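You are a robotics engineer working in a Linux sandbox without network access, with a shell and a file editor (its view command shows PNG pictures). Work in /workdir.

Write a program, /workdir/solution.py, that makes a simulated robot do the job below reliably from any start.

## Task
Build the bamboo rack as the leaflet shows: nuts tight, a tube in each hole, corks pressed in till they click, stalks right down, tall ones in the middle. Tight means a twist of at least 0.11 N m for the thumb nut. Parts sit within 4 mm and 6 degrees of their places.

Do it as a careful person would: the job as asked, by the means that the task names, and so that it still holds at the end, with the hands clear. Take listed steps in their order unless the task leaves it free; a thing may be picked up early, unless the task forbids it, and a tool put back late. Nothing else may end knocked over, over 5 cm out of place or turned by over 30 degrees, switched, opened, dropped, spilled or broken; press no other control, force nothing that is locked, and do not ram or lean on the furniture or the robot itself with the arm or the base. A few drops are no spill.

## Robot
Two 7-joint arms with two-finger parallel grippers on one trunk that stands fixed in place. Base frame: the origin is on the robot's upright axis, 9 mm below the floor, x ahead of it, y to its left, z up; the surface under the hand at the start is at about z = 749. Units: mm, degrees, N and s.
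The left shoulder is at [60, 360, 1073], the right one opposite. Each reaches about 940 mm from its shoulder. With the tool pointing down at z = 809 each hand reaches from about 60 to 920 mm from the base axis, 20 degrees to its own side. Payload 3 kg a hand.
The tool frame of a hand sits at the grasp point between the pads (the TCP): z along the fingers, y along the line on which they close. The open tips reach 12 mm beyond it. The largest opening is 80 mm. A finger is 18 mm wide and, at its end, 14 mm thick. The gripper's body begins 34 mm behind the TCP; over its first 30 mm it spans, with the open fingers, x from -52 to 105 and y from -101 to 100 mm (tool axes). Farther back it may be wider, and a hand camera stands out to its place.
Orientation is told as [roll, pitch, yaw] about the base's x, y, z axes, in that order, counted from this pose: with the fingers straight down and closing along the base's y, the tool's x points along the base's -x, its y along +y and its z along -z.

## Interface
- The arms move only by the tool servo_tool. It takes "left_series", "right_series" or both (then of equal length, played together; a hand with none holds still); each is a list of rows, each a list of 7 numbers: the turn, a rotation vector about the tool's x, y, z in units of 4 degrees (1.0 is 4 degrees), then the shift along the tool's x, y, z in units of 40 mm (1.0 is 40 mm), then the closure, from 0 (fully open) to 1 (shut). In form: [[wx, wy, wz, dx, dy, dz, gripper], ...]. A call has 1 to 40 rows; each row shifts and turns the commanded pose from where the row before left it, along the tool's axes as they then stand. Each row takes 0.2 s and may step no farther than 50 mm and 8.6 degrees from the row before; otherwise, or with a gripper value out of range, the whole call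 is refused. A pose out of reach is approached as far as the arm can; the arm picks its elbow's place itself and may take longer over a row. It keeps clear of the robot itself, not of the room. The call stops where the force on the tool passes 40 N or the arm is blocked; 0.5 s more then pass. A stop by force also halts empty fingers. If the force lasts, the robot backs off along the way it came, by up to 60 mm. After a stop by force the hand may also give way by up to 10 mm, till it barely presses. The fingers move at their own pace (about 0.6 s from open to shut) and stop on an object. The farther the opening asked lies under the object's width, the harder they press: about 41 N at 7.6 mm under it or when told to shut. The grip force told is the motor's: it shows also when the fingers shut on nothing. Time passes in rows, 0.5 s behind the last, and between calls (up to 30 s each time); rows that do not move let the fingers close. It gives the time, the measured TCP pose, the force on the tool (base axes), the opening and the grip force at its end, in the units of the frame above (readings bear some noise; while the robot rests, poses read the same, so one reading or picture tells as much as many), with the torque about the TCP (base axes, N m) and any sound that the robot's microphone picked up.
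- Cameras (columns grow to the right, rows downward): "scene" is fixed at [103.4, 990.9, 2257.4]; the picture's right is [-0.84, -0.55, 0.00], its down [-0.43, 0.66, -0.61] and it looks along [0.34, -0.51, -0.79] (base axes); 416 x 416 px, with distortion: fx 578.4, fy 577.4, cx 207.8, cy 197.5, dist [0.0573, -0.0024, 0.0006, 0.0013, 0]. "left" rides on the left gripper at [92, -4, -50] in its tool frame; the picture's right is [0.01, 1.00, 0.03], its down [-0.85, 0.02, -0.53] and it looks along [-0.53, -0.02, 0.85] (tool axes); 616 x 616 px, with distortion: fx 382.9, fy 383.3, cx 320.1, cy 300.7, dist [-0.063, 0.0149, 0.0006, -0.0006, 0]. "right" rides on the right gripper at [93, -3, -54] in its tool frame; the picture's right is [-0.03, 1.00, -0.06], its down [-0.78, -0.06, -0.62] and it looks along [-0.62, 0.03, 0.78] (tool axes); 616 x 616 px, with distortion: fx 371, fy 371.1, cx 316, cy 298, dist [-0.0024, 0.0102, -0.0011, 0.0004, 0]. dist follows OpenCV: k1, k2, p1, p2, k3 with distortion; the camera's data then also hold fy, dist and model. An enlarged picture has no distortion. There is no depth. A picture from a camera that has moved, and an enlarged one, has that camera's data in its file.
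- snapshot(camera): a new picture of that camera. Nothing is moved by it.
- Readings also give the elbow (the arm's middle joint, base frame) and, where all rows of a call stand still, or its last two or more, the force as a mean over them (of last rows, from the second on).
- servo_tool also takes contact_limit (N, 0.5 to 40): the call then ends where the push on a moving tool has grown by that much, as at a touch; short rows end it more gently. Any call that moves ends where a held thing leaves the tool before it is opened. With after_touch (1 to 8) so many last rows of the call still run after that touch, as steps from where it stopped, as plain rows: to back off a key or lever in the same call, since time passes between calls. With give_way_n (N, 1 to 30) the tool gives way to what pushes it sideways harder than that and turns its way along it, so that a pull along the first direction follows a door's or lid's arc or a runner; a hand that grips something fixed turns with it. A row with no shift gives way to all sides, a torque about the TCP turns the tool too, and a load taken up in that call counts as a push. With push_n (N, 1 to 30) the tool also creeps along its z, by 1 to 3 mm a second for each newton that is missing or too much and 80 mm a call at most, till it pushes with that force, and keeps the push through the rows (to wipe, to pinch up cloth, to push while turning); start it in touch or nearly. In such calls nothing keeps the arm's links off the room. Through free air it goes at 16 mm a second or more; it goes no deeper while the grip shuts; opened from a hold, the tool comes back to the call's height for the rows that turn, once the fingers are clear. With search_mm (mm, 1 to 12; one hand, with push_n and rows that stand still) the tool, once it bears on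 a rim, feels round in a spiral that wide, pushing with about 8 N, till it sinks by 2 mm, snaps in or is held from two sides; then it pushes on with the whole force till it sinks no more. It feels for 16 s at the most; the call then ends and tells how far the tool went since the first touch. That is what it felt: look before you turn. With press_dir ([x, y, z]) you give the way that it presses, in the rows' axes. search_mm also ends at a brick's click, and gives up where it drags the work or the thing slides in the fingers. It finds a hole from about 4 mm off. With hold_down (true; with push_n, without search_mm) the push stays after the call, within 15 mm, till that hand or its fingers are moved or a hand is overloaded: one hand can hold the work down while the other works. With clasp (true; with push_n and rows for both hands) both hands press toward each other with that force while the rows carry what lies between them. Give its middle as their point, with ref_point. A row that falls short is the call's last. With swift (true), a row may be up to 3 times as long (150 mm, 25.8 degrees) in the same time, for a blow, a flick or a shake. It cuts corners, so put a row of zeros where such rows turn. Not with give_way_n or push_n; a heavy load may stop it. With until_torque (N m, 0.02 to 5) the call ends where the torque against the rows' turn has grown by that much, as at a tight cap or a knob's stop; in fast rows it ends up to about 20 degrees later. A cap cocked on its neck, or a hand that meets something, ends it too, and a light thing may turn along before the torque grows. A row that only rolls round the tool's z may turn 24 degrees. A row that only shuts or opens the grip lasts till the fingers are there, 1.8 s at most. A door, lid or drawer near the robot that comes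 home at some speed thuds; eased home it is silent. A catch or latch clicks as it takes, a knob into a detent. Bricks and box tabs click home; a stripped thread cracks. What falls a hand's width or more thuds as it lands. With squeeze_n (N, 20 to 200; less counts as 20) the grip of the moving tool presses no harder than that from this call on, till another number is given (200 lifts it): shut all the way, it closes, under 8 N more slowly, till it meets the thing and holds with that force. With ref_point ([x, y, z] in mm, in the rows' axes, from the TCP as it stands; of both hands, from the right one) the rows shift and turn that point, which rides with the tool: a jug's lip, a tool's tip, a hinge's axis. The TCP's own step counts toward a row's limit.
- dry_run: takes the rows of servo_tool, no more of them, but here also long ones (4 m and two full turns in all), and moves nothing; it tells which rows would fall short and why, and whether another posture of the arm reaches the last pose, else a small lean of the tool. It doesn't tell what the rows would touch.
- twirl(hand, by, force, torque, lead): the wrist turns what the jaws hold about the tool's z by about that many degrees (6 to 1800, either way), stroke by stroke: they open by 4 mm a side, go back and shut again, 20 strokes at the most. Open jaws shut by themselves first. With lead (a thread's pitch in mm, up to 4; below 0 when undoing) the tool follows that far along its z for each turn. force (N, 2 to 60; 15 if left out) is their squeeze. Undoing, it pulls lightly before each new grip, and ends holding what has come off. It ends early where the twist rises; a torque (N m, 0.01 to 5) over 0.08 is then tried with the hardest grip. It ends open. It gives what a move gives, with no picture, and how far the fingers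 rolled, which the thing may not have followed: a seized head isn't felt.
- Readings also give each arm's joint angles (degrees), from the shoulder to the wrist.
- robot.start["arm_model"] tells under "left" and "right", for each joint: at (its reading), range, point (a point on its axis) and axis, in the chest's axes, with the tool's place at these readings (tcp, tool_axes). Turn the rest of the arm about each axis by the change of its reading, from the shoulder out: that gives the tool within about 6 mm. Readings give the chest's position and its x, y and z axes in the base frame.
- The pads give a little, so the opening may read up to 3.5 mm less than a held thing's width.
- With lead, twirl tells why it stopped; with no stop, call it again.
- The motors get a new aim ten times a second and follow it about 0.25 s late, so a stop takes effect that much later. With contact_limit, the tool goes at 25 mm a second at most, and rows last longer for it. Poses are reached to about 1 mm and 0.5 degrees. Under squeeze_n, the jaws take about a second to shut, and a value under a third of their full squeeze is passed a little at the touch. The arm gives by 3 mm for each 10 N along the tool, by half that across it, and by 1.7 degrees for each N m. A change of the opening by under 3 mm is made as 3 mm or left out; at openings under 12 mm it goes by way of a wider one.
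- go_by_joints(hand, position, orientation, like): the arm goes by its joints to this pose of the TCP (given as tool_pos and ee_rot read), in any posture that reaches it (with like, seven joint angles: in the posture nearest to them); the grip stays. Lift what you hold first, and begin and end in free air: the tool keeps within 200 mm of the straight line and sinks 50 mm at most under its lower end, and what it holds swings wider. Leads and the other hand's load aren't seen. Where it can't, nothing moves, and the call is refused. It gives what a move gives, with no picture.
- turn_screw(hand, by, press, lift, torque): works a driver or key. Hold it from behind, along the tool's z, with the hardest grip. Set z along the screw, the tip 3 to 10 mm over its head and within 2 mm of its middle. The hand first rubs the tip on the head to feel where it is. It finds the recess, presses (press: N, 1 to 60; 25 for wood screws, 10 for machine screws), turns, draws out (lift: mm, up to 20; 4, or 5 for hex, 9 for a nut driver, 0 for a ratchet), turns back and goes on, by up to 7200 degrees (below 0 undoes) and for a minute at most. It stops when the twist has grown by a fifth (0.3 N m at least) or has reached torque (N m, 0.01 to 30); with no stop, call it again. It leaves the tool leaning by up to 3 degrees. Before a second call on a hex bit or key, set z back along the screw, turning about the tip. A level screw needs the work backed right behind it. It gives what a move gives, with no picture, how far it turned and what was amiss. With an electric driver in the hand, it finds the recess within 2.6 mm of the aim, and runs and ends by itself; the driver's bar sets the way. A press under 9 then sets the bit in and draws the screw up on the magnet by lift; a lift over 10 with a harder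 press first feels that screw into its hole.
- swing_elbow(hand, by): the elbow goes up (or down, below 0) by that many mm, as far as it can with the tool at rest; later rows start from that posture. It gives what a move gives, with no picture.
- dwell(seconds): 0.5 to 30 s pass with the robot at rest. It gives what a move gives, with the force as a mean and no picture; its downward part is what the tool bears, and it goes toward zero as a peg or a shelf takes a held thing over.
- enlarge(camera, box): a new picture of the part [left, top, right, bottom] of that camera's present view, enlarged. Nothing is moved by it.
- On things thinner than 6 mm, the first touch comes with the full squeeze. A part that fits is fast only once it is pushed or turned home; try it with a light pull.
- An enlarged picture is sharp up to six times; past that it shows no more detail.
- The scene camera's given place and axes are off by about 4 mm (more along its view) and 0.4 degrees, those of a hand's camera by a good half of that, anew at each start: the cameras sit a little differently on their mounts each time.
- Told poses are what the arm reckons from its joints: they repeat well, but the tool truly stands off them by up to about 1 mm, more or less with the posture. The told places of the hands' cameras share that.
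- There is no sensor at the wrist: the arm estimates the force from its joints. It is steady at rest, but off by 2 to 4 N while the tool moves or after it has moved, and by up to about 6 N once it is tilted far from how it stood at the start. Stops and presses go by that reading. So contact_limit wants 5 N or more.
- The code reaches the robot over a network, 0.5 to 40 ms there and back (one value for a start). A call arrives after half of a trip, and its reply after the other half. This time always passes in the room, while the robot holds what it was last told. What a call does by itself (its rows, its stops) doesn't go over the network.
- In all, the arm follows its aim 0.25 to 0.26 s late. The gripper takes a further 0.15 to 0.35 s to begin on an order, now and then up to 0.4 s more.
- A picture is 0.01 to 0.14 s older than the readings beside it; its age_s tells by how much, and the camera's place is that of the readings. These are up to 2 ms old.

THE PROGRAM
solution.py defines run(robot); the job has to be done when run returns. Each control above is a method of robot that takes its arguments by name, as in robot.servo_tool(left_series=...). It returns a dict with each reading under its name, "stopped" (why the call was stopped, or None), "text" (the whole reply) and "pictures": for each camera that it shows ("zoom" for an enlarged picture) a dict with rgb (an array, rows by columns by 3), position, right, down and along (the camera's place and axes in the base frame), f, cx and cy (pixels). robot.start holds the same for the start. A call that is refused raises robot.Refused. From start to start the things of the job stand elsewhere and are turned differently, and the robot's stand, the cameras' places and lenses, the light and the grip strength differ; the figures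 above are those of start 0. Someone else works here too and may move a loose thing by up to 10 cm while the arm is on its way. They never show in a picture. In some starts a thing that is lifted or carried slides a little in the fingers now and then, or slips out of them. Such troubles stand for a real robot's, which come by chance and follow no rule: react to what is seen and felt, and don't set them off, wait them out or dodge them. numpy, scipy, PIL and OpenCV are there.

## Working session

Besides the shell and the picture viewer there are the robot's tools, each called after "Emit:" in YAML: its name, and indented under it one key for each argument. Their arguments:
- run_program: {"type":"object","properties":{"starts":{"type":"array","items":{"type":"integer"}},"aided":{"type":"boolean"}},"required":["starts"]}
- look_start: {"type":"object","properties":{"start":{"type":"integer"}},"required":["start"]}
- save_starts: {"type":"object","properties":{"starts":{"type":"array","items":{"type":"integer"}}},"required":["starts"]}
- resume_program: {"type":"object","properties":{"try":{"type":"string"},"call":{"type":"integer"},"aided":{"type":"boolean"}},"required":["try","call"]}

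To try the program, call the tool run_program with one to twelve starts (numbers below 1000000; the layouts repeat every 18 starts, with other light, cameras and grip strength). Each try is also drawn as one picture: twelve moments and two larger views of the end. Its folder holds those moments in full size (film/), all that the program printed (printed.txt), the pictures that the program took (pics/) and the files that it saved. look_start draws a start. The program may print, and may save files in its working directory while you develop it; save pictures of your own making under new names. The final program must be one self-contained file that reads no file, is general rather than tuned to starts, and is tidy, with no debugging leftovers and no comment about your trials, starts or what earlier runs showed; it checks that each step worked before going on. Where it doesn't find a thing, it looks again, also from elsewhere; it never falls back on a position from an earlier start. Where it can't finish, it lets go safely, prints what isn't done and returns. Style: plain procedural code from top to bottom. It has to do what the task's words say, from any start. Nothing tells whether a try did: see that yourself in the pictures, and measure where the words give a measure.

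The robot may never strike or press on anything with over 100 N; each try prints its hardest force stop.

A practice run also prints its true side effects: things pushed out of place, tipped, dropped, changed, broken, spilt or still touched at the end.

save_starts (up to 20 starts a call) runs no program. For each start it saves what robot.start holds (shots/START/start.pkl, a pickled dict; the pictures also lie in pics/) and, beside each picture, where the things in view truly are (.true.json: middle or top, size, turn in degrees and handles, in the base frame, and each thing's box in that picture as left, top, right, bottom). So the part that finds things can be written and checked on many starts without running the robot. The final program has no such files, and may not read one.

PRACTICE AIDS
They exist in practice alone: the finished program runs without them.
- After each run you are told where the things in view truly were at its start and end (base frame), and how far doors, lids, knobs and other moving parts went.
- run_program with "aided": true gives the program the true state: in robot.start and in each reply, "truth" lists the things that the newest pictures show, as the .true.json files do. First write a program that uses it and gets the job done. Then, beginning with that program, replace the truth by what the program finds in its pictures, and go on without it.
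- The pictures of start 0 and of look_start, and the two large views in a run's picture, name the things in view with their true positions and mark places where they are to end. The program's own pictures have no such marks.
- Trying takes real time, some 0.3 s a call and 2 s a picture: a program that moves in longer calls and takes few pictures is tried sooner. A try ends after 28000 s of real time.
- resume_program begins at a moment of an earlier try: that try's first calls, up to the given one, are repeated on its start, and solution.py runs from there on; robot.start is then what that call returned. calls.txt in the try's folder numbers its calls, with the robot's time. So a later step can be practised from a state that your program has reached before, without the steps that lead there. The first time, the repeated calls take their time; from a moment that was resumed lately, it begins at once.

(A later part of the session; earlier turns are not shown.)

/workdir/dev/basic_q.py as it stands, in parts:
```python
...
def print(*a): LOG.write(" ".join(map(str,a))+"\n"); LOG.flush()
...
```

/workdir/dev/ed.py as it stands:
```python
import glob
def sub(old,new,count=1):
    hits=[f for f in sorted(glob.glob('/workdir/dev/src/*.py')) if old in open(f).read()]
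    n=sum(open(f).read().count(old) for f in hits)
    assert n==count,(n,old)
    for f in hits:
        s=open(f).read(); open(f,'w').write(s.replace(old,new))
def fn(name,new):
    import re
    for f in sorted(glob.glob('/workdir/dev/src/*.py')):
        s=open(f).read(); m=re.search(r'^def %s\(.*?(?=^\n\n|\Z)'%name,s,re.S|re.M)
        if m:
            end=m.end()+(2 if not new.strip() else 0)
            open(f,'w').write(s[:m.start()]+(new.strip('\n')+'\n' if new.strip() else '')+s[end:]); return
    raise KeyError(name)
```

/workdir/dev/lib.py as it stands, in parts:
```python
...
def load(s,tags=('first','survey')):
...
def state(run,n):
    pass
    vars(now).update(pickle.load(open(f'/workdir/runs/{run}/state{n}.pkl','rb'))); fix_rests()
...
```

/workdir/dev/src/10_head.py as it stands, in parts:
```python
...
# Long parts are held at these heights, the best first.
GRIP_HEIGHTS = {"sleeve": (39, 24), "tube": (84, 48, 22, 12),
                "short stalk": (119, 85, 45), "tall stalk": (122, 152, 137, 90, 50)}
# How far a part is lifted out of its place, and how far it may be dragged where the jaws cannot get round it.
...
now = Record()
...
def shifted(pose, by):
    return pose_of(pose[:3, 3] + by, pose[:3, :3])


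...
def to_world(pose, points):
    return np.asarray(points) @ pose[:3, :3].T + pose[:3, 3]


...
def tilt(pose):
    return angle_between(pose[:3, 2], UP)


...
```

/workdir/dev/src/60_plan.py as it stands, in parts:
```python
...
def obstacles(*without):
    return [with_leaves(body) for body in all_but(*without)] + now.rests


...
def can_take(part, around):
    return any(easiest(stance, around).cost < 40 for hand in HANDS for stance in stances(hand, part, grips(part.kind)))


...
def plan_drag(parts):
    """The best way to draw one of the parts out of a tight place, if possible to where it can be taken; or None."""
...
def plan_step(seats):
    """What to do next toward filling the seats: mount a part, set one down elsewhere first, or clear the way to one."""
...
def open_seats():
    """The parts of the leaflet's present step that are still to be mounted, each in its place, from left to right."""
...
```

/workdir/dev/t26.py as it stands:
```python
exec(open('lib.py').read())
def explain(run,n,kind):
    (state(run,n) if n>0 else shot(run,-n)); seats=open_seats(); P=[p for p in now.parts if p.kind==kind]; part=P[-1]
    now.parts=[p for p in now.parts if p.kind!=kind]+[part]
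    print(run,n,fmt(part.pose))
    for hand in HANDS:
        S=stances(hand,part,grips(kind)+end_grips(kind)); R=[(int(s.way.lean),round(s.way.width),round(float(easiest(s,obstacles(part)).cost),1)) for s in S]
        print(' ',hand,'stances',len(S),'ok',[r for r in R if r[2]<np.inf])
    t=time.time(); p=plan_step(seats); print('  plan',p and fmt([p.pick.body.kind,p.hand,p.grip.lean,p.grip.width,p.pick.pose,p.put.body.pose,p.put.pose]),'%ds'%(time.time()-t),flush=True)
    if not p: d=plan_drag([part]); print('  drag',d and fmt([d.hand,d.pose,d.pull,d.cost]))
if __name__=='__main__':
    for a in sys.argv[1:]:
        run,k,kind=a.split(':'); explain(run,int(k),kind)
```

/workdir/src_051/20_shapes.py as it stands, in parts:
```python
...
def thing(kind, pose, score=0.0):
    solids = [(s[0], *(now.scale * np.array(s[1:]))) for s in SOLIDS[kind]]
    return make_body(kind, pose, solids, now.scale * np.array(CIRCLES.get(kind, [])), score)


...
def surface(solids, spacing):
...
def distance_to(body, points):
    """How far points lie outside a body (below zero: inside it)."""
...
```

```bash
cd /workdir/dev; cat src/80_steps.py
```

```text
# ---------------------------------------------------------------- the job

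def lower(hand, goal, limit):
    """Lowers the tool to a pose, slowly at first and at last, until it is there or meets something."""
    depth = max(tool(hand)[2, 3] - goal[2, 3], 0)
    heights = np.unique(np.clip(np.r_[0:6:2, 6:depth - 12:5, depth - np.arange(2, 13, 2)], 0, depth))
    if not follow(hand, [shifted(goal, UP * height) for height in heights[::-1]], contact_limit=limit):
        now.aim[hand] = at_height(goal, tool(hand)[2, 3])


def doubt(parts):
    """Forgets where some parts are, so that they are looked for anew and more closely."""
    now.parts = [other for other in now.parts if all(other is not part for part in parts)]
    now.vain, now.unsure = now.vain + [middle_of(part) for part in parts], True


def loosen(parts):
    """Drags one of the parts to where the jaws have more room, if the fingertips reach any."""
    plan = plan_drag(parts)
    doubt(parts)
    if plan:
        note("drag", plan.hand, plan.pose, plan.pull)
        travel(plan.hand, backed(shifted(plan.pose, UP * 8), APPROACH), 0)
        follow(plan.hand, [shifted(plan.pose, UP * 8)], pace=12)
        lower(plan.hand, shifted(plan.pose, -UP * 5), 6)
        pressing = shifted(now.aim[plan.hand], -UP * 2.2)
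        follow(plan.hand, [pressing, shifted(pressing, plan.pull), shifted(pressing, plan.pull + UP * 25)], pace=5)


def pick_up(plan):
    """Looks at the part once more from close by, takes it and lifts it clear."""
    hand, part = plan.hand, plan.pick.body
    travel(hand, gateway(part, plan.pick.pose), plan.pick.width)
    view = look(hand)
    seen, now.unsure = sighted(part, [view]), True
    note("sighted", part.kind, seen.score, difference(part.pose, seen.pose))
    show("pick", [view], [seen])
    if seen.score < 0.36:
        doubt([part])
        raise Setback(f"the {part.kind} is not where it was")
    grasp = seen.pose @ inverse(part.pose) @ plan.pick.pose
    follow(hand, [backed(grasp, 35)], pace=15, rest=0)
    if not follow(hand, [backed(grasp, way) for way in (6, 4, 2, 0)], pace=5, contact_limit=8):
        note("touched", miss(hand, grasp))
        if miss(hand, grasp) > 4:
            now.failed_grips.append(grasp)
            raise Setback(f"something is in the way of the {part.kind}")
        follow(hand, [shifted(grasp, UP)], pace=5)
    set_jaws(hand, 0, squeeze_n=20 if part.kind in STEM else 200)
    if not -4.5 < opening(hand) - plan.grip.width < 2:
        set_jaws(hand, plan.pick.width)
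        now.failed_grips.append(grasp)
        raise Setback(f"the jaws missed the {part.kind}")
    now.held = Record(hand=hand, kind=part.kind, width=opening(hand), tries=0,
                      pose=inverse(tool(hand)) @ grasp @ inverse(plan.grip.pose),
                      origin=Record(pose=grasp, width=plan.pick.width, body=Record(**vars(seen), hover=LIFT)))
    now.held.pose[1, 3] = inverse(plan.grip.pose)[1, 3]
    now.parts, now.unsure = [other for other in now.parts if other is not part], False
    if part.kind != "base":
        lift(hand, plan.pick.width)


def lift(hand, width):
    """Lifts a part that has just been taken; puts it back if the jaws tell that it has slid."""
    start = tool(hand)
    follow(hand, [shifted(start, UP * way) for way in (5, 15, 30, LIFT)])
    check_hold(hand)
    if opening(hand) < now.held.width - 0.8:
        kind, now.unsure = now.held.kind, True
        lower(hand, start, 6)
        release(hand, width)
        raise Setback(f"the {kind} slid in the fingers")


def release(hand, width):
    set_jaws(hand, width)
    now.held = None
    follow(hand, [backed(tool(hand), APPROACH)], pace=20)


def slide_base(plan):
    """Pinches the base between a hole and its edge and slides it to where the arms reach all of it."""
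    pick_up(plan)
    follow(plan.hand, [shifted(plan.put.pose, UP)], pace=12)
    pose = held_part().pose
    now.base = thing("base", pose_of([*pose[:2, 3], now.table], turn(UP, heading(pose[:3, 0]))))
    release(plan.hand, plan.put.width)
    seen = sighted(now.base, [look(plan.hand)])
    note("slid", seen.score, difference(now.base.pose, seen.pose) * [1, 1, 1, 57, 57, 57])
    now.base, now.unsure = (seen, False) if seen.score > 0.6 else (now.base, True)


def set_down(put):
    hand = now.held.hand
    travel(hand, gateway(put.body, put.pose))
    lower(hand, shifted(put.pose, -UP * 0.5), 6)
    if overturned(put.body):
        now.unsure = True
    else:
        now.parts.append(thing(now.held.kind, put.body.pose))
    release(hand, put.width)


def put_aside():
    """Sets the held part down at a free place, as gently as its lie in the fingers allows, or else where it was."""
    spots, now.unsure = free_spots(held_part()), True
    puts = (plan_put([placed(spot, shifted(spot.pose, UP * drop)) for spot in spots]) for drop in (0, 4, 8, 16))
    set_down(next(filter(None, puts), now.held.origin))


def search_hold(views):
    """Finds roughly how the held part lies in the fingers."""
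    hand, part, group = tool(now.held.hand), held_part(), rack()
    shifts = grid(span(8, 0.7), [0], span(10, 0.7)) @ hand[:3, :3].T
    angles = span(12, 1.5) if part.kind not in PROUD else span(30 * (now.held.tries > 1), 3)
    swings = [thing(part.kind, hand @ pose_of(0, turn(Y_AXIS, angle)) @ now.held.pose) for angle in angles]
    match = np.array([scores([body], views, shifts, group) for body in swings])
    match -= 0.004 * (np.linalg.norm(shifts, axis=1) + np.minimum(abs(angles), 12)[:, None])
    swing, shift = np.unravel_index(match.argmax(), match.shape)
    now.held.pose = inverse(hand) @ shifted(swings[swing].pose, shifts[shift])


def measure_hold(views, step):
    """Fits the held part, the rack and the part that is to take it in to the views, and notes where they are."""
    hand, host = tool(now.held.hand), host_of(step)
    in_fingers = (hand, (1.5, 0.7, 1.5), (0.5, 0.5 if step[0] in PROUD else 2, 0.5))
    on_table = (now.base.pose, (2, 2, 0.7), (0, 0, 0.5))
    (part,), others = fit([[held_part()], rack()], [in_fingers, on_table], views, (1.5, 0.8))
    base, rack_score = others[0], scores(others, views, others=[part])[0]
    taker = others.pop(list(now.mounted).index(host) + 1 if host else 0)
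    loose = taker.kind in ("tube", "cork")
    if loose:
        taker, shifts = placed(taker, base.pose @ on_base(*host[1:])), grid(span(3, 0.5), span(3, 0.5), [0])
        taker.pose = shifted(taker.pose, shifts[scores([taker], views, shifts, [part, *others], 1.5).argmax()])
    play = (entry_of(step), (1, 1, 0.3), (1.0 * loose, 1.0 * loose, 0))
    (part,), (taker,) = fit([[part], [taker]], [in_fingers, play], views, (1.2, 0.8, 0.5, 0.3), others, 1.5)
    part.score = scores([part], views, others=[taker, *others])[0]
    note("measured", part.score, difference(now.held.pose, inverse(hand) @ part.pose) * [1, 1, 1, 57, 57, 57], "rack", rack_score, difference(now.base.pose, base.pose)[[0, 1, 2, 5]] * [1, 1, 1, 57], "host", scores([taker], views, others=[part, *others])[0], (to_world(taker.pose, UP * length_of(taker.kind)) - to_world(base.pose @ on_base(*host[1:]), UP * length_of(taker.kind))) if host else "")
    show("align", views, [part, taker, *others])
    if rack_score < 0.3 and rack_score + scores([taker], views, others=[part, *others])[0] < 0.65:
        now.unsure = True
        raise Setback("the rack is not where it was")
    now.held.pose, now.base = inverse(hand) @ part.pose, base if host else taker
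    if host:
        now.mounted[host] = inverse(base.pose) @ taker.pose
    return part.score


def side_views(step, work):
    """Views of the held part over its seat; the free hand looks from two sides if the other cannot see the seat."""
    hand, spots, length = now.held.hand, mouths(step), length_of(step[0])
    views = [look(hand)]
    in_the_way = views[0].hands + [with_leaves(held_part())] * (step[0] != "tube")
    _, shown = in_sight(views[0], spots, in_the_way)
    for _ in range(1 if shown.all() and now.held.tries == 1 else 2):
        watch(OTHER[hand], spots, [tool(hand), *work], views[-1].pose[:3, 3])
        views += [look(OTHER[hand], spot + UP * length / 8, 42 + length / 6) for spot in spots]
    return register(views, [held_part()])


def line_up(step, work):
    """Brings the held part upright and exactly over its seat; gives the tool's pose at which it meets the rack."""
    hand, kind = now.held.hand, step[0]
    for _ in range(3):
        views = side_views(step, work)
        search_hold(views)
        clear = measure_hold(views, step) > 0.27
        part, entry = held_part().pose, entry_of(step)
        if kind == "rail":
            entry = entry @ pose_of(0, turn(UP, 0 if entry[:3, 0] @ part[:3, 0] > 0 else 180))
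        else:
            entry[:3, :3] = turn_onto(part[:3, 2], UP) @ part[:3, :3]
        error, goal = difference(part, entry), entry @ inverse(now.held.pose)
        note("error", error * [1, 1, 1, 57, 57, 57])
        near = clear and np.hypot(*error[:2]) < 5 and np.degrees(np.linalg.norm(error[3:])) < 2.5
        follow(hand, [shifted(goal, UP * HOVER / (1 + near))], pace=10)
        check_hold(hand)
        if near:
            return goal
    raise Setback(f"the {kind} would not line up")


def wiggle(hand, home, reach):
    """Presses a part that has caught on a rim lightly down and circles it, wider and wider, to let it slip in."""
    pressing = at_height(home, tool(hand)[2, 3] - 1.7)
    spiral = [reach * min(1, angle / 720) * turn(UP, angle)[:, 0] for angle in range(0, 1000, 45)]
    follow(hand, [shifted(pressing, aside) for aside in (*spiral, 0)], pace=10, rest=0)


def dip_in(hand, goal):
    """Dips one side of a cork into its tube, draws it to the wall in a zigzag and rights it, which centres it."""
    around, paths = obstacles() + arm_bodies(OTHER[hand], tool(OTHER[hand]), joints(OTHER[hand])), []
    for azimuth in range(0, 360, 30):
        low_side, across, _ = turn(UP, azimuth).T
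        edge = (goal @ now.held.pose)[:3, 3] + held_part().solids[1][3] * low_side
        path = [pose_of(edge + out * low_side + aside * across - depth * UP, turn(across, lean)) @ shifted(goal, -edge)
                for lean, out, aside, depth in DIP]
        (angles,), (awkward,) = solve(hand, path[0][None], joints(hand))
        room = clearance(*arm_skin(hand, shifted(path[0], UP * 5), angles, opening(hand)), around, 8)
        if room > 0 and awkward < np.inf:
            paths.append((awkward - room + 5 * path[0][2, 2] + 3 * now.chance.random() * (now.held.tries > 1), path))
    if paths:
        path = min(paths, key=lambda option: option[0])[1]
        for leg in (path[:1], path[1:2], path[2:3], path[3:]):
            if not follow(hand, leg, pace=10, contact_limit=14):
                break
    else:
        lower(hand, shifted(goal, -UP * DIP[-1][3]), 9)


def slide_in(hand, home, depth):
    """Lowers a part into its seat and wiggles it where it catches, except for a stalk that has missed its cork."""
    for reach in (1.2, 1.6, 2.0, None):
        lower(hand, shifted(home, -UP * 1.2), 9)
        short = tool(hand)[2, 3] - home[2, 3]
        missed = now.held.kind in STEM and short > depth - 6
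        if short < 2.7 or not reach or missed or lost(hand):
            return
        note("inserted", difference(home, tool(hand)))
        wiggle(hand, home, reach)


def mount(put):
    """Takes the held part to its seat, puts it in and sees that it is there."""
    hand, step = now.held.hand, put.body.step
    kind, depth = step[0], put.body.hover - HOVER
    now.held.tries += 1
    travel(hand, gateway(put.body, put.pose))
    goal, now.clicked = line_up(step, [put.pose, backed(put.pose, APPROACH)]), False
    if kind == "cork":
        dip_in(hand, goal)
    else:
        slide_in(hand, shifted(goal, -UP * depth), depth)
    short = tool(hand)[2, 3] - goal[2, 3] + depth
    note("inserted", difference(shifted(goal, -UP * depth), tool(hand)))
    if short > (20 if kind in GRIP_HEIGHTS else 2.7) and not lost(hand):
        follow(hand, [shifted(tool(hand), UP * 5), shifted(goal, UP * max(HOVER, short - depth + 5))], pace=6)
        now.held.tries += TRIES * (short > depth + 3)
        raise Setback(f"the {kind} would not go in")
    if kind == "cork" and not lost(hand):
        click_in(hand)
    release(hand, put.width)
    now.unsure = not judge(step, close_ups(hand, step))


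def close_ups(hand, step):
    """Views of a step's place from the hand over it and from the watching one."""
    kind, middle = step[0], middle_of(thing(step[0], now.base.pose @ on_base(*step[1:])))
    return register([look(hand), look(OTHER[hand], middle, 150 if kind == "rail" else 35 + length_of(kind) / 2)])


def inspect(hand, step):
    """Where a mounted part stands and how far it rises above its place; it no longer counts if it has gone."""
    seen = seen_at(step, close_ups(hand, step))
    if seen.rise > PROUD[step[0]] + 4:
        del now.mounted[step]
        now.unfastened, now.unsure = None, True
        raise Setback(f"a {step[0]} has left its place")
    return seen


def click_in(hand):
    """Presses on a cork harder and harder until it clicks or the fingers slide down it, then eases off."""
    start = tool(hand)
    for _ in range(14):
        if not now.clicked and now.read[hand + "_contact_force"][2] < 31 and miss(hand, start) < 7:
            follow(hand, [shifted(now.aim[hand], -2 * UP)], pace=1.5, rest=0)
    follow(hand, [at_height(now.aim[hand], tool(hand)[2, 3] - 0.5)], pace=4)


def go_over(step, height, width):
    """Brings the handier tool, pointing down, over a mounted part, to work that high above its foot; gives the hand."""
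    part = thing(step[0], pose_of((now.base.pose @ now.mounted[step] @ on_base(0, PROUD[step[0]]))[:3, 3]))
    grip = Record(pose=pose_of(UP * height, tool_axes()), width=width)
    around = [body for body in obstacles() if np.linalg.norm(body.pose[:3, 3] - part.pose[:3, 3]) > 10]
    ways = [(easiest(stance, around), hand) for hand in HANDS for stance in stances(hand, part, [grip])]
    ways = [(way.cost + miss(hand, way.pose) / 100, hand, way.pose) for way, hand in ways if way.cost < np.inf]
    if not ways:
        now.unsure = True
        raise Setback(f"a {step[0]} is out of reach")
    _, hand, pose = min(ways)
    travel(hand, backed(pose, 22), width and width + 10)
    work = [pose @ pose_of(0, turn(UP, spin)) for spin in (range(0, 360, 45) if step[0] == "nut" else (0,))]
    watch(OTHER[hand], part.pose[None, :3, 3], work, camera_at(hand, tool(hand)).pose[:3, 3])
    return hand


def upright_over(hand, part, height):
    """The tool's pose, turned as it is and pointing straight down, at a height above a part's foot."""
    return pose_of(part.pose[:3, 3] + UP * height, tool_axes(yaw=now.read[hand + "_ee_rot"][2]))


def press_cork(step):
    """Presses a cork in with the shut fingertips until it clicks."""
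    height = length_of("cork") + TIP
    hand, now.clicked = go_over(step, height, 0), False
    touch = upright_over(hand, inspect(hand, step), height)
    lower(hand, backed(touch, -2), 8)
    click_in(hand)
    follow(hand, [backed(touch, 30)], pace=15)
    if not now.clicked:
        cork = inspect(hand, step)
        if cork.rise > 1.4 or cork.score < 0.65:
            raise Setback("a cork would not click")


def track_rack(hand, step):
    """Takes a hand off a nut and finds the rack again; gives the angle by which the rack has turned along."""
    set_jaws(hand, 34)
    follow(hand, [backed(tool(hand), 24)], pace=12)
    views, start = [look(hand), look(OTHER[hand])], now.base.pose
    guesses = [start @ on_base(step[1], 0) @ pose_of(0, turn(UP, -angle)) @ on_base(-step[1], 0)
               for angle in (0, 7, 14)]
    base = best_of([sighted(thing("base", guess), views, all_but(now.base), 12) for guess in guesses])[0]
    note("tracked", base.score, difference(start, base.pose)[[0, 1, 5]] * [1, 1, 57])
    if base.score < 0.45:
        now.unsure = True
        raise Setback("the rack has moved")
    now.base = base
    return -np.degrees(difference(start, base.pose)[5])


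def wrench(hand):
    """Turns a seated nut on a little with the hardest grip; gives the twist, which falls away as the jaws open."""
    set_jaws(hand, 0, squeeze_n=200)
    follow(hand, [now.aim[hand] @ pose_of(0, turn(UP, angle)) for angle in (2.5, 5, 7.5)])
    loaded = now.read[hand + "_wrist_torque"][2]
    set_jaws(hand, 30)
    note("twist", float(loaded - now.read[hand + "_wrist_torque"][2]))
    return loaded - now.read[hand + "_wrist_torque"][2]


def tighten(step):
    """Twirls a nut down its rod with a light grip, then wrenches it until it feels tight twice, or very clearly."""
    grip = next(way for way in grips("nut") if way.lean == 0)
    hand, seated, felt = go_over(step, grip.pose[2, 3], grip.width), 0, 0
    for _ in range(14):
        nut = inspect(hand, step)
        grasp = upright_over(hand, nut, grip.pose[2, 3])
        follow(hand, [backed(grasp, 15), grasp], pace=5, contact_limit=9)
        if seated and nut.rise < 2.5:
            for _ in range(3):
                twist = wrench(hand) if felt < 2 else 0
                felt += (twist > TWIST) + (twist > 1.6 * TWIST)
            seated = seated - 1 if twist > TWIST / 5 else 0
            if felt + (track_rack(hand, step) > 2.5) >= 2:
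                return
            continue
        if seated and nut.rise > 4:
            call("twirl", hand=hand, by=-120, torque=0.08)
        seated = 3 if call("twirl", hand=hand, by=1800, lead=PITCH, torque=0.08)["stopped"] else 0
        track_rack(hand, step)
    raise Setback("a nut would not go tight")


def advance():
    """Does the next thing that the job needs."""
    seats = open_seats()
    checkpoint([seat.step for seat in seats])
    if not now.scenery:
        survey()
    elif now.unsure:
        take_stock()
    elif now.unfastened:
        fasten = tighten if now.unfastened[0] == "nut" else press_cork
        fasten(now.unfastened)
        now.unfastened = None
    elif now.held:
        if now.held.tries < TRIES and (put := plan_put(seats)):
            mount(put)
        else:
            put_aside()
    elif not now.mounted and (plan := plan_base()):
        slide_base(plan)
    elif plan := plan_step(seats):
        note("plan", plan.pick.body.kind, plan.hand, "lean", plan.grip.lean, plan.grip.pose[:3, 3], "pick", plan.pick.pose, plan.pick.width, plan.pick.cost, "put", plan.put.pose, plan.put.width, plan.put.cost, hasattr(plan.put.body, "step"))
        pick_up(plan)
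        deliver = mount if hasattr(plan.put.body, "step") else set_down
        deliver(plan.put)
    else:
        loosen(parts_for(seats))
        raise Setback(f"no {seats[0].kind} can be taken")


def undone():
    """What the job still lacks, and how often."""
    lacking = [f"{step[0]} not in its place" for step in STEPS if step not in now.mounted]
    return Counter(lacking + ([f"{now.unfastened[0]} not fast"] if now.unfastened else []))


def build():
    """Works until the job is done or no longer gets on; then lets go and takes the hands away."""
    fruitless, fewest = 0, len(STEPS)
    while undone() and fruitless < PATIENCE:
        try:
            advance()
        except (Setback, now.robot.Refused) as setback:
            print("Trying again:", setback)
            note("SETBACK", setback)
            now.setbacks += 1
        fruitless += 1
        if sum(undone().values()) < fewest:
            fruitless, now.setbacks, fewest = 0, 0, sum(undone().values())
    with suppress(Setback, now.robot.Refused):
        if now.held:
            put_aside()
    for hand in HANDS:
        with suppress(Setback, now.robot.Refused):
            retire(hand)
    lacking = "; ".join(f"{count} x {what}" for what, count in undone().items())
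    print(f"Not done: {lacking}" if lacking else "The rack is built.")


def run(robot):
    start = robot.start
    vars(now).update(robot=robot, read=dict(start), arms=start["arm_model"], closure=dict.fromkeys(HANDS, 0.0),
                     chest=pose_of(start["chest position"], np.transpose(start["chest axes"])), scale=1.0, table=745.0,
                     camera_error=dict.fromkeys(HANDS, np.eye(4)), scenery=[], rests=[], parts=[], mounted={},
                     held=None, unfastened=None, unsure=False, clicked=False,
                     vain=[], failed_grips=[], setbacks=0, chance=np.random.default_rng(0))
    now.base = thing("base", pose_of([700, 0, now.table]))
    now.aim = {hand: tool(hand) for hand in HANDS}
    now.lens = {hand: make_view(start["pictures"][hand], hand, []) for hand in HANDS}
    now.camera = {hand: inverse(tool(hand)) @ now.lens[hand].pose for hand in HANDS}
    build()
```

```bash
cd /workdir/dev; cat lib.py; cat > t33.py <<'EOF'
"""MC failures: what would the planner do?"""
exec(open('lib.py').read())
import time
R=[r for f in ('/tmp/mc1.pkl','/tmp/mc2.pkl') for r in pickle.load(open(f,'rb')) if not r[-1]]
a,b=int(sys.argv[1]),int(sys.argv[2])
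for k,(run,n,kind,old,pose,ok) in list(enumerate(R))[a::b]:
    state(run,n); now.setbacks=0; t=time.time()
    part=min([p for p in now.parts if p.kind==kind],key=lambda p:np.linalg.norm(p.pose-old))
    new=thing(kind,pose); now.parts=[p for p in now.parts if p is not part]+[new]
    seats=open_seats(); same=[p for p in now.parts if p.kind==kind and p is not new]
    now.parts=[p for p in now.parts if all(p is not q for q in same)]
    near=sorted([(round(float(distance_to(b,to_world(new.pose,surface(new.solids,4))).min())),b.kind) for b in obstacles(new) if b.kind!='mat'])[:3]
    seats=[s for s in seats if s.kind==kind]
    plan=plan_step(seats); what=None
    if plan: what=('take' if plan.pick.body is new else 'clear '+plan.pick.body.kind, round(plan.cost))
    else:
        d=plan_drag([new])
        if d: what=('drag',d.pull.round(),can_take(thing(kind,shifted(pose,0.8*d.pull)),obstacles(new)))
    print(k,run,n,kind,pose[:3,3].round(),round(tilt(pose)),near,what,round(time.time()-t),flush=True)
EOF
nproc; (python3 t33.py 0 2 > /tmp/o0.txt 2>&1 & python3 t33.py 1 2 > /tmp/o1.txt 2>&1; wait); sort -n /tmp/o0.txt /tmp/o1.txt
```

```text
import glob,pickle,os,sys,time,json
os.environ.setdefault('OMP_NUM_THREADS','1'); os.environ.setdefault('OPENBLAS_NUM_THREADS','1')
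for _f in sorted(glob.glob('/workdir/dev/src/*.py')): exec(compile(open(_f).read(),_f,'exec'))
now.vain=[]; now.failed_grips=[]; now.setbacks=0; now.chance=np.random.default_rng(0)
np.set_printoptions(precision=2,suppress=True,linewidth=170)
NAMES={'rack base':'base','brass sleeve':'sleeve','tube rail':'rail','glass tube':'tube','short bamboo stalk':'short stalk','tall bamboo stalk':'tall stalk','thumb nut':'nut','cork':'cork'}
def load(s,tags=('first','survey')):
    A=pickle.load(open(f'/workdir/data/{s}/pics.pkl','rb'))
    now.scale=1.0; now.camera_error={h:np.eye(4) for h in HANDS}
    def hands(p):
        if 'read' not in p: return [gripper(pose_of(*p['tool']),80)]
        return [gripper(pose_of(p['read'][h+'_tool_pos'],tool_axes(*p['read'][h+'_ee_rot'])),80) for h in HANDS]
    V=[make_view(p,p['cam'],hands(p)) for p in A if p['tag'] in ('first','survey')]
    f=f'/workdir/data/{s}/cal2.pkl'
    if os.path.exists(f):
        poses,now.camera_error,pts=pickle.load(open(f,'rb'))
        for v,p in zip(V,poses): v.pose=p
    else:
        pts=calibrate(V); pickle.dump(([v.pose for v in V],now.camera_error,pts),open(f,'wb'))
    if 'geo' in tags: V=[make_view(p,p['cam'],hands(p)) for p in A if p['tag']=='geo' and 'box' in p]
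    T=[dict(t,kind=NAMES[t['name']]) for t in A[0]['truth']]
    return V,pts,T
def draw(view,bodies,k=1,col=(255,0,255),spacing=None,im=None):
    if im is None: im=cv2.resize(view.rgb,None,fx=k,fy=k,interpolation=cv2.INTER_CUBIC)
    for b in bodies:
        sp=spacing or max(.5,5*pixel_size(view,b.pose[:3,3])/k)
        P,_=shown_edges(view,[b],sp,[o for o in bodies if o is not b])
        for u in project(view,P): cv2.circle(im,(int(((u[0]+.5)*k-.5)*8),int(((u[1]+.5)*k-.5)*8)),5,col,-1,cv2.LINE_AA,3)
    return im
def sheet(ims,cols,size=None,out='/workdir/view/m.png',tags=None):
    c=[]
    for i,im in enumerate(ims):
        im=np.ascontiguousarray(im[::-1,::-1])
        if size: im=cv2.resize(im,(size,size),interpolation=cv2.INTER_AREA)
        if tags: cv2.putText(im,str(tags[i]),(4,16),0,.5,(255,0,0),2)
        c.append(im)
    while len(c)%cols: c.append(0*c[0])
    cv2.imwrite(out,np.vstack([np.hstack(c[i:i+cols]) for i in range(0,len(c),cols)])[...,::-1])
def cmp(found,T):
    out=[]
    for b in found:
        m=middle_of(b); c=[t for t in T if t['kind']==b.kind]
        t=min(c,key=lambda t:np.linalg.norm(np.array(t['centre'])-m)) if c else None
        e=np.linalg.norm(np.array(t['centre'])-m) if t else 99
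        out.append('%s%.2f/%s%s'%(b.kind[0] if 'stalk' in b.kind else '',b.score,'%.1f'%e if e<20 else '?' if b.kind=='cork' else 'XXX',' t%d'%tilt(b.pose) if tilt(b.pose)>3 else ''))
    return ', '.join(out)
def fixed(s):
    V,pts,T=load(s); f=f'/workdir/data/{s}/fixed.pkl'; c=np.array(T[0]['centre'],float)
    if not os.path.exists(f):
        base=find_boards('base',V,c,(100,100),[T[0]['foot_top_z'][0]],True)[0]; now.scale=base.scale; now.table=base.pose[2,3]
        L=c+[0,290,0];R=c+[0,-290,0]; L[0]=R[0]=730
        rail=find_boards('rail',V,L,(200,200),[now.table+18],True)[0]; now.scale=rail.scale
        sc=find_mat('tube holder',V,L)+find_mat('stalk holder',V,R)
        pickle.dump((now.scale,now.table,[(b.kind,b.pose) for b in [base,rail]+sc]),open(f,'wb'))
    now.scale,now.table,B=pickle.load(open(f,'rb')); B=[thing(*b) for b in B]; now.base=B[0]; B+=find_leaflet(pts,V); now.scenery=B[2:]
    return V,pts,T,B,np.array([730,c[1],0])
exec(open('/workdir/dev/debug.py').read().split('def note')[0].replace('open("log.txt", "w")','None'))
def note(*a): print(*[_f(x) for x in a])
def show(*a): pass
def checkpoint(*a): pass
def state(run,n):
    pass
    vars(now).update(pickle.load(open(f'/workdir/runs/{run}/state{n}.pkl','rb'))); fix_rests()
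def fix_rests(): now.rests=[thing(k,r.pose) for r in now.rests[:1] for k in ('blocks','pegs')]
def last_state(run):
    n=max(int(f.split('state')[-1][:-4]) for f in glob.glob(f'/workdir/runs/{run}/state*.pkl')); state(run,n); return n
def shot(run,n):
    d=pickle.load(open(f'/workdir/runs/{run}/d{n:03d}.pkl','rb')); vars(now).update(d['state']); fix_rests(); V=[]
    for v in d['views']:
        w=make_view(dict(rgb=cv2.imdecode(v['jpg'],1),f=v['f'],cx=v['centre'][0],cy=v['centre'][1],right=X_AXIS,down=Y_AXIS,along=UP,position=UP),v['hand'],v['hands']); w.pose=v['pose']; V.append(w)
    return V,d['bodies']
COL={'base':(150,90,40),'rail':(190,110,70),'sleeve':(220,170,0),'nut':(255,0,0),'tube':(0,170,200),'cork':(200,0,200),'short stalk':(0,200,0),'tall stalk':(0,110,0),'mat':(215,215,225),'leaflet':(170,170,170),'hand':(0,0,255)}
def topview(extra=(),k=0.7,title=''):
    y0=now.scenery[0].pose[1,3]-290; im=np.full((int(620*k),int(1000*k),3),255,np.uint8)
    px=lambda P:np.int32(np.c_[(y0+500-P[:,1])*k,(1040-P[:,0])*k])
    for b in sorted(obstacles(),key=lambda b:b.kind!='mat')+list(extra):
        for s in b.solids:
            h=cv2.convexHull(px(to_world(b.pose,surface([s],5)))); c=COL.get(b.kind,(90,90,90))
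            if b.kind in('hand','leaflet') or 'holder' in b.kind or any(b is e for e in extra): cv2.polylines(im,[h],True,c,1)
            else: cv2.fillPoly(im,[h],c)
    a=np.radians(np.arange(-80,80,2))
    for h in HANDS: cv2.polylines(im,[px(shoulder(h)[:2]+790*np.c_[np.cos(a),np.sin(a)])],False,(255,150,150),1)
    cv2.polylines(im,[px(to_world(now.table_edge,[[0,-700,0],[0,700,0]]))],False,(0,0,0),1)
    cv2.putText(im,str(title),(4,20),0,.7,(0,0,0),2); return im[::-1,::-1]
fmt=_f
def raw(run,n=14):
    "survey views of a run as the robot gave them"
    state(run,0); fs=[f for f in sorted(glob.glob(f'/workdir/runs/{run}/pics/*.png')) if '/000_' not in f and 'zoom' not in f][:n]; V=[]
    for f in fs:
        p=json.load(open(f[:-4]+'.json')); p['rgb']=cv2.imread(f)[...,::-1].copy(); h='left' if 'left' in f else 'right'
        cam=pose_of(p['position'],Rotation.from_matrix(np.c_[p["right"],p["down"],p["along"]]).as_matrix())
        V.append(make_view(p,h,[gripper(cam@inverse(now.camera[h]),80)]))
    return V
def stocks(run):
    "(state call before, call at the end) of each take_stock of a run"
    import re
    out=[];last=0
    for l in open(f'/workdir/runs/{run}/log.txt'):
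        if m:=re.search(r'#(\d+) =====',l): last=int(m[1])
        if m:=re.search(r'#(\d+) stock ',l): out.append((last,int(m[1])))
    return out
def stock_views(run,a,b):
    state(run,a)
    C=[int(l.split()[0]) for l in open(f'/workdir/runs/{run}/calls.txt') if 'snapshot' in l or 'enlarge' in l]
    fs=sorted([f for f in glob.glob(f'/workdir/runs/{run}/pics/*.png') if '/000_' not in f],key=lambda f:int(f.split('/')[-1].split('_')[0])); V=[]
    for c,f in zip(C,fs):
        if a<c<=b:
            p=json.load(open(f[:-4]+'.json')); p['rgb']=cv2.imread(f)[...,::-1].copy(); h='left' if 'left' in f else 'right'
            cam=pose_of(p['position'],Rotation.from_matrix(np.c_[p["right"],p["down"],p["along"]]).as_matrix())
            V.append(make_view(p,h,[gripper(cam@inverse(now.camera[h]),80)]))
    return V
def crops(V,B,p,half=40,n=6,size=200):
    ims=[]
    for v in [v for v in V if look_up(v.free,project(v,p))][:n]:
        k=3; r=int(half/pixel_size(v,p)*k); im=cv2.copyMakeBorder(draw(v,B,k),400,400,400,400,0); u=(project(v,p)*k+400).astype(int)
        ims.append(cv2.resize(im[u[1]-r:u[1]+r,u[0]-r:u[0]+r],(size,size)))
    return ims+[np.zeros((size,size,3),np.uint8)]*(n-len(ims))
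def survey_views(run):
    "survey views with the calibrated cameras, and the state after the survey"
    n=sorted(int(f.split('state')[-1][:-4]) for f in glob.glob(f'/workdir/runs/{run}/state*.pkl'))[1]
    V=raw(run); state(run,n)
    for v in V: v.pose=v.pose@now.camera_error[v.hand]
    return V
2
0 049_start126 196 nut [633. -74. 749.] 0 [(6, 'tall stalk'), (11, 'base'), (49, 'sleeve')] ('clear tall stalk', 42) 15
1 049_start129 489 cork [ 753. -169.  756.] 0 [(11, 'stalk holder'), (18, 'stalk holder'), (22, 'short stalk')] ('clear short stalk', 30) 14
2 049_start128 370 tube [979. 352. 757.] 91 [(27, 'tube holder'), (50, 'leaflet'), (78, 'tube holder')] None 2
3 049_start129 463 cork [ 737. -149.  756.] 0 [(12, 'stalk holder'), (36, 'stalk holder'), (37, 'short stalk')] ('take', 25) 3
4 049_start127 77 sleeve [735. 394. 756.] 0 [(5, 'tube'), (15, 'rail'), (17, 'blocks')] ('clear tube', 16) 15
5 051_start138 89 sleeve [852. 109. 732.] 0 [(40, 'leaflet'), (58, 'tube'), (73, 'tube holder')] ('clear tube', 18) 12
6 049_start120 56 sleeve [835. 221. 741.] 0 [(7, 'tube'), (35, 'tube holder'), (41, 'tube')] ('clear tube', 15) 12
7 051_start131 67 sleeve [760. 497. 744.] 0 [(8, 'tube holder'), (14, 'tube'), (20, 'tube holder')] ('clear tube', 15) 13
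8 049_start122 409 cork [ 777. -185.  745.] 0 [(13, 'stalk holder'), (19, 'short stalk'), (51, 'stalk holder')] ('clear short stalk', 41) 9
9 051_start131 367 tube [894. 621. 747.] 89 [(32, 'leaflet'), (141, 'tube holder'), (164, 'tube holder')] ('drag', array([-45.,   3.,   0.]), True) 5
10 051_start133 539 tall stalk [ 915. -482.  746.] 87 [(120, 'stalk holder'), (151, 'stalk holder'), (188, 'stalk holder')] ('drag', array([-63., -64.,   0.]), True) 15
11 051_start140 407 cork [ 734. -101.  737.] 0 [(16, 'base'), (50, 'sleeve'), (54, 'tube')] ('clear short stalk', 29) 9
12 049_start120 369 cork [ 767. -310.  741.] 0 [(19, 'stalk holder'), (25, 'short stalk'), (38, 'stalk holder')] ('clear short stalk', 30) 7
13 049_start123 599 short stalk [832.  30. 751.] 89 [(8, 'stalk holder'), (10, 'stalk holder'), (68, 'stalk holder')] None 6
14 051_start135 87 sleeve [878. 302. 756.] 0 [(31, 'tube'), (31, 'tube holder'), (48, 'leaflet')] ('clear tube', 19) 8
15 049_start122 435 cork [ 786. -148.  738.] 0 [(17, 'stalk holder'), (24, 'short stalk'), (33, 'tall stalk')] ('clear short stalk', 30) 7
16 049_start122 630 tall stalk [ 895. -368.  750.] 87 [(11, 'stalk holder'), (20, 'stalk holder'), (30, 'stalk holder')] ('drag', array([  19., -149.,    0.]), True) 20
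17 049_start120 369 cork [ 778. -300.  741.] 0 [(5, 'stalk holder'), (26, 'short stalk'), (32, 'tall stalk')] ('clear short stalk', 30) 8
18 049_start122 469 cork [ 767. -199.  745.] 0 [(26, 'stalk holder'), (32, 'short stalk'), (50, 'stalk holder')] ('drag', array([ -8., -44.,   0.]), True) 27
19 051_start138 134 nut [ 705. -276.  740.] 0 [(10, 'cork'), (12, 'cork'), (39, 'cork')] ('clear cork', 22) 12
20 051_start135 87 sleeve [830. 331. 756.] 0 [(4, 'tube holder'), (6, 'tube holder'), (11, 'tube')] ('clear tube', 18) 17
21 051_start134 429 cork [ 782. -241.  743.] 0 [(15, 'short stalk'), (31, 'stalk holder'), (41, 'tall stalk')] ('clear short stalk', 28) 6
```

```bash
cd /workdir/dev; cat > _e.py <<'EOF'
from ed import *
sub('''GRIP_HEIGHTS = {"sleeve": (39, 24), "tube": (84, 48, 22, 12),
                "short stalk": (119, 85, 45), "tall stalk": (122, 152, 137, 90, 50)}''','''GRIP_HEIGHTS = {"sleeve": (39, 24), "tube": (84, 48, 22, 12, 92, 5),
                "short stalk": (119, 85, 45, 12), "tall stalk": (122, 152, 137, 90, 50, 12)}''')
EOF
python3 _e.py; sed -i 's/list(enumerate(R))\[a::b\]/[(k,R[k]) for k in (2,9,10,13,16)][a::b]/' t33.py;  (python3 t33.py 0 2 > /tmp/o0.txt 2>&1 & python3 t33.py 1 2 > /tmp/o1.txt 2>&1; wait); sort -n /tmp/o0.txt /tmp/o1.txt; python3 t26.py 051_start131:-42:tube 2>&1 | tail -8
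```

```text
2 049_start128 370 tube [979. 352. 757.] 91 [(27, 'tube holder'), (50, 'leaflet'), (78, 'tube holder')] None 2
9 051_start131 367 tube [894. 621. 747.] 89 [(32, 'leaflet'), (141, 'tube holder'), (164, 'tube holder')] ('drag', array([-45.,   3.,   0.]), True) 6
10 051_start133 539 tall stalk [ 915. -482.  746.] 87 [(120, 'stalk holder'), (151, 'stalk holder'), (188, 'stalk holder')] ('drag', array([-63., -64.,   0.]), True) 19
13 049_start123 599 short stalk [832.  30. 751.] 89 [(8, 'stalk holder'), (10, 'stalk holder'), (68, 'stalk holder')] None 9
16 049_start122 630 tall stalk [ 895. -368.  750.] 87 [(11, 'stalk holder'), (20, 'stalk holder'), (30, 'stalk holder')] ('drag', array([  19., -149.,    0.]), True) 22
051_start131 -42 <[885.7 590.7 749.9] z[1 -0.05 0] x83>
  left stances 28 ok []
  right stances 0 ok []
  plan None 3s
  drag [left <[891.2 592.2 776.4] z[0.81 -0.3 -0.5] x-20> [-44.9 2.19 0] -19.3]
```

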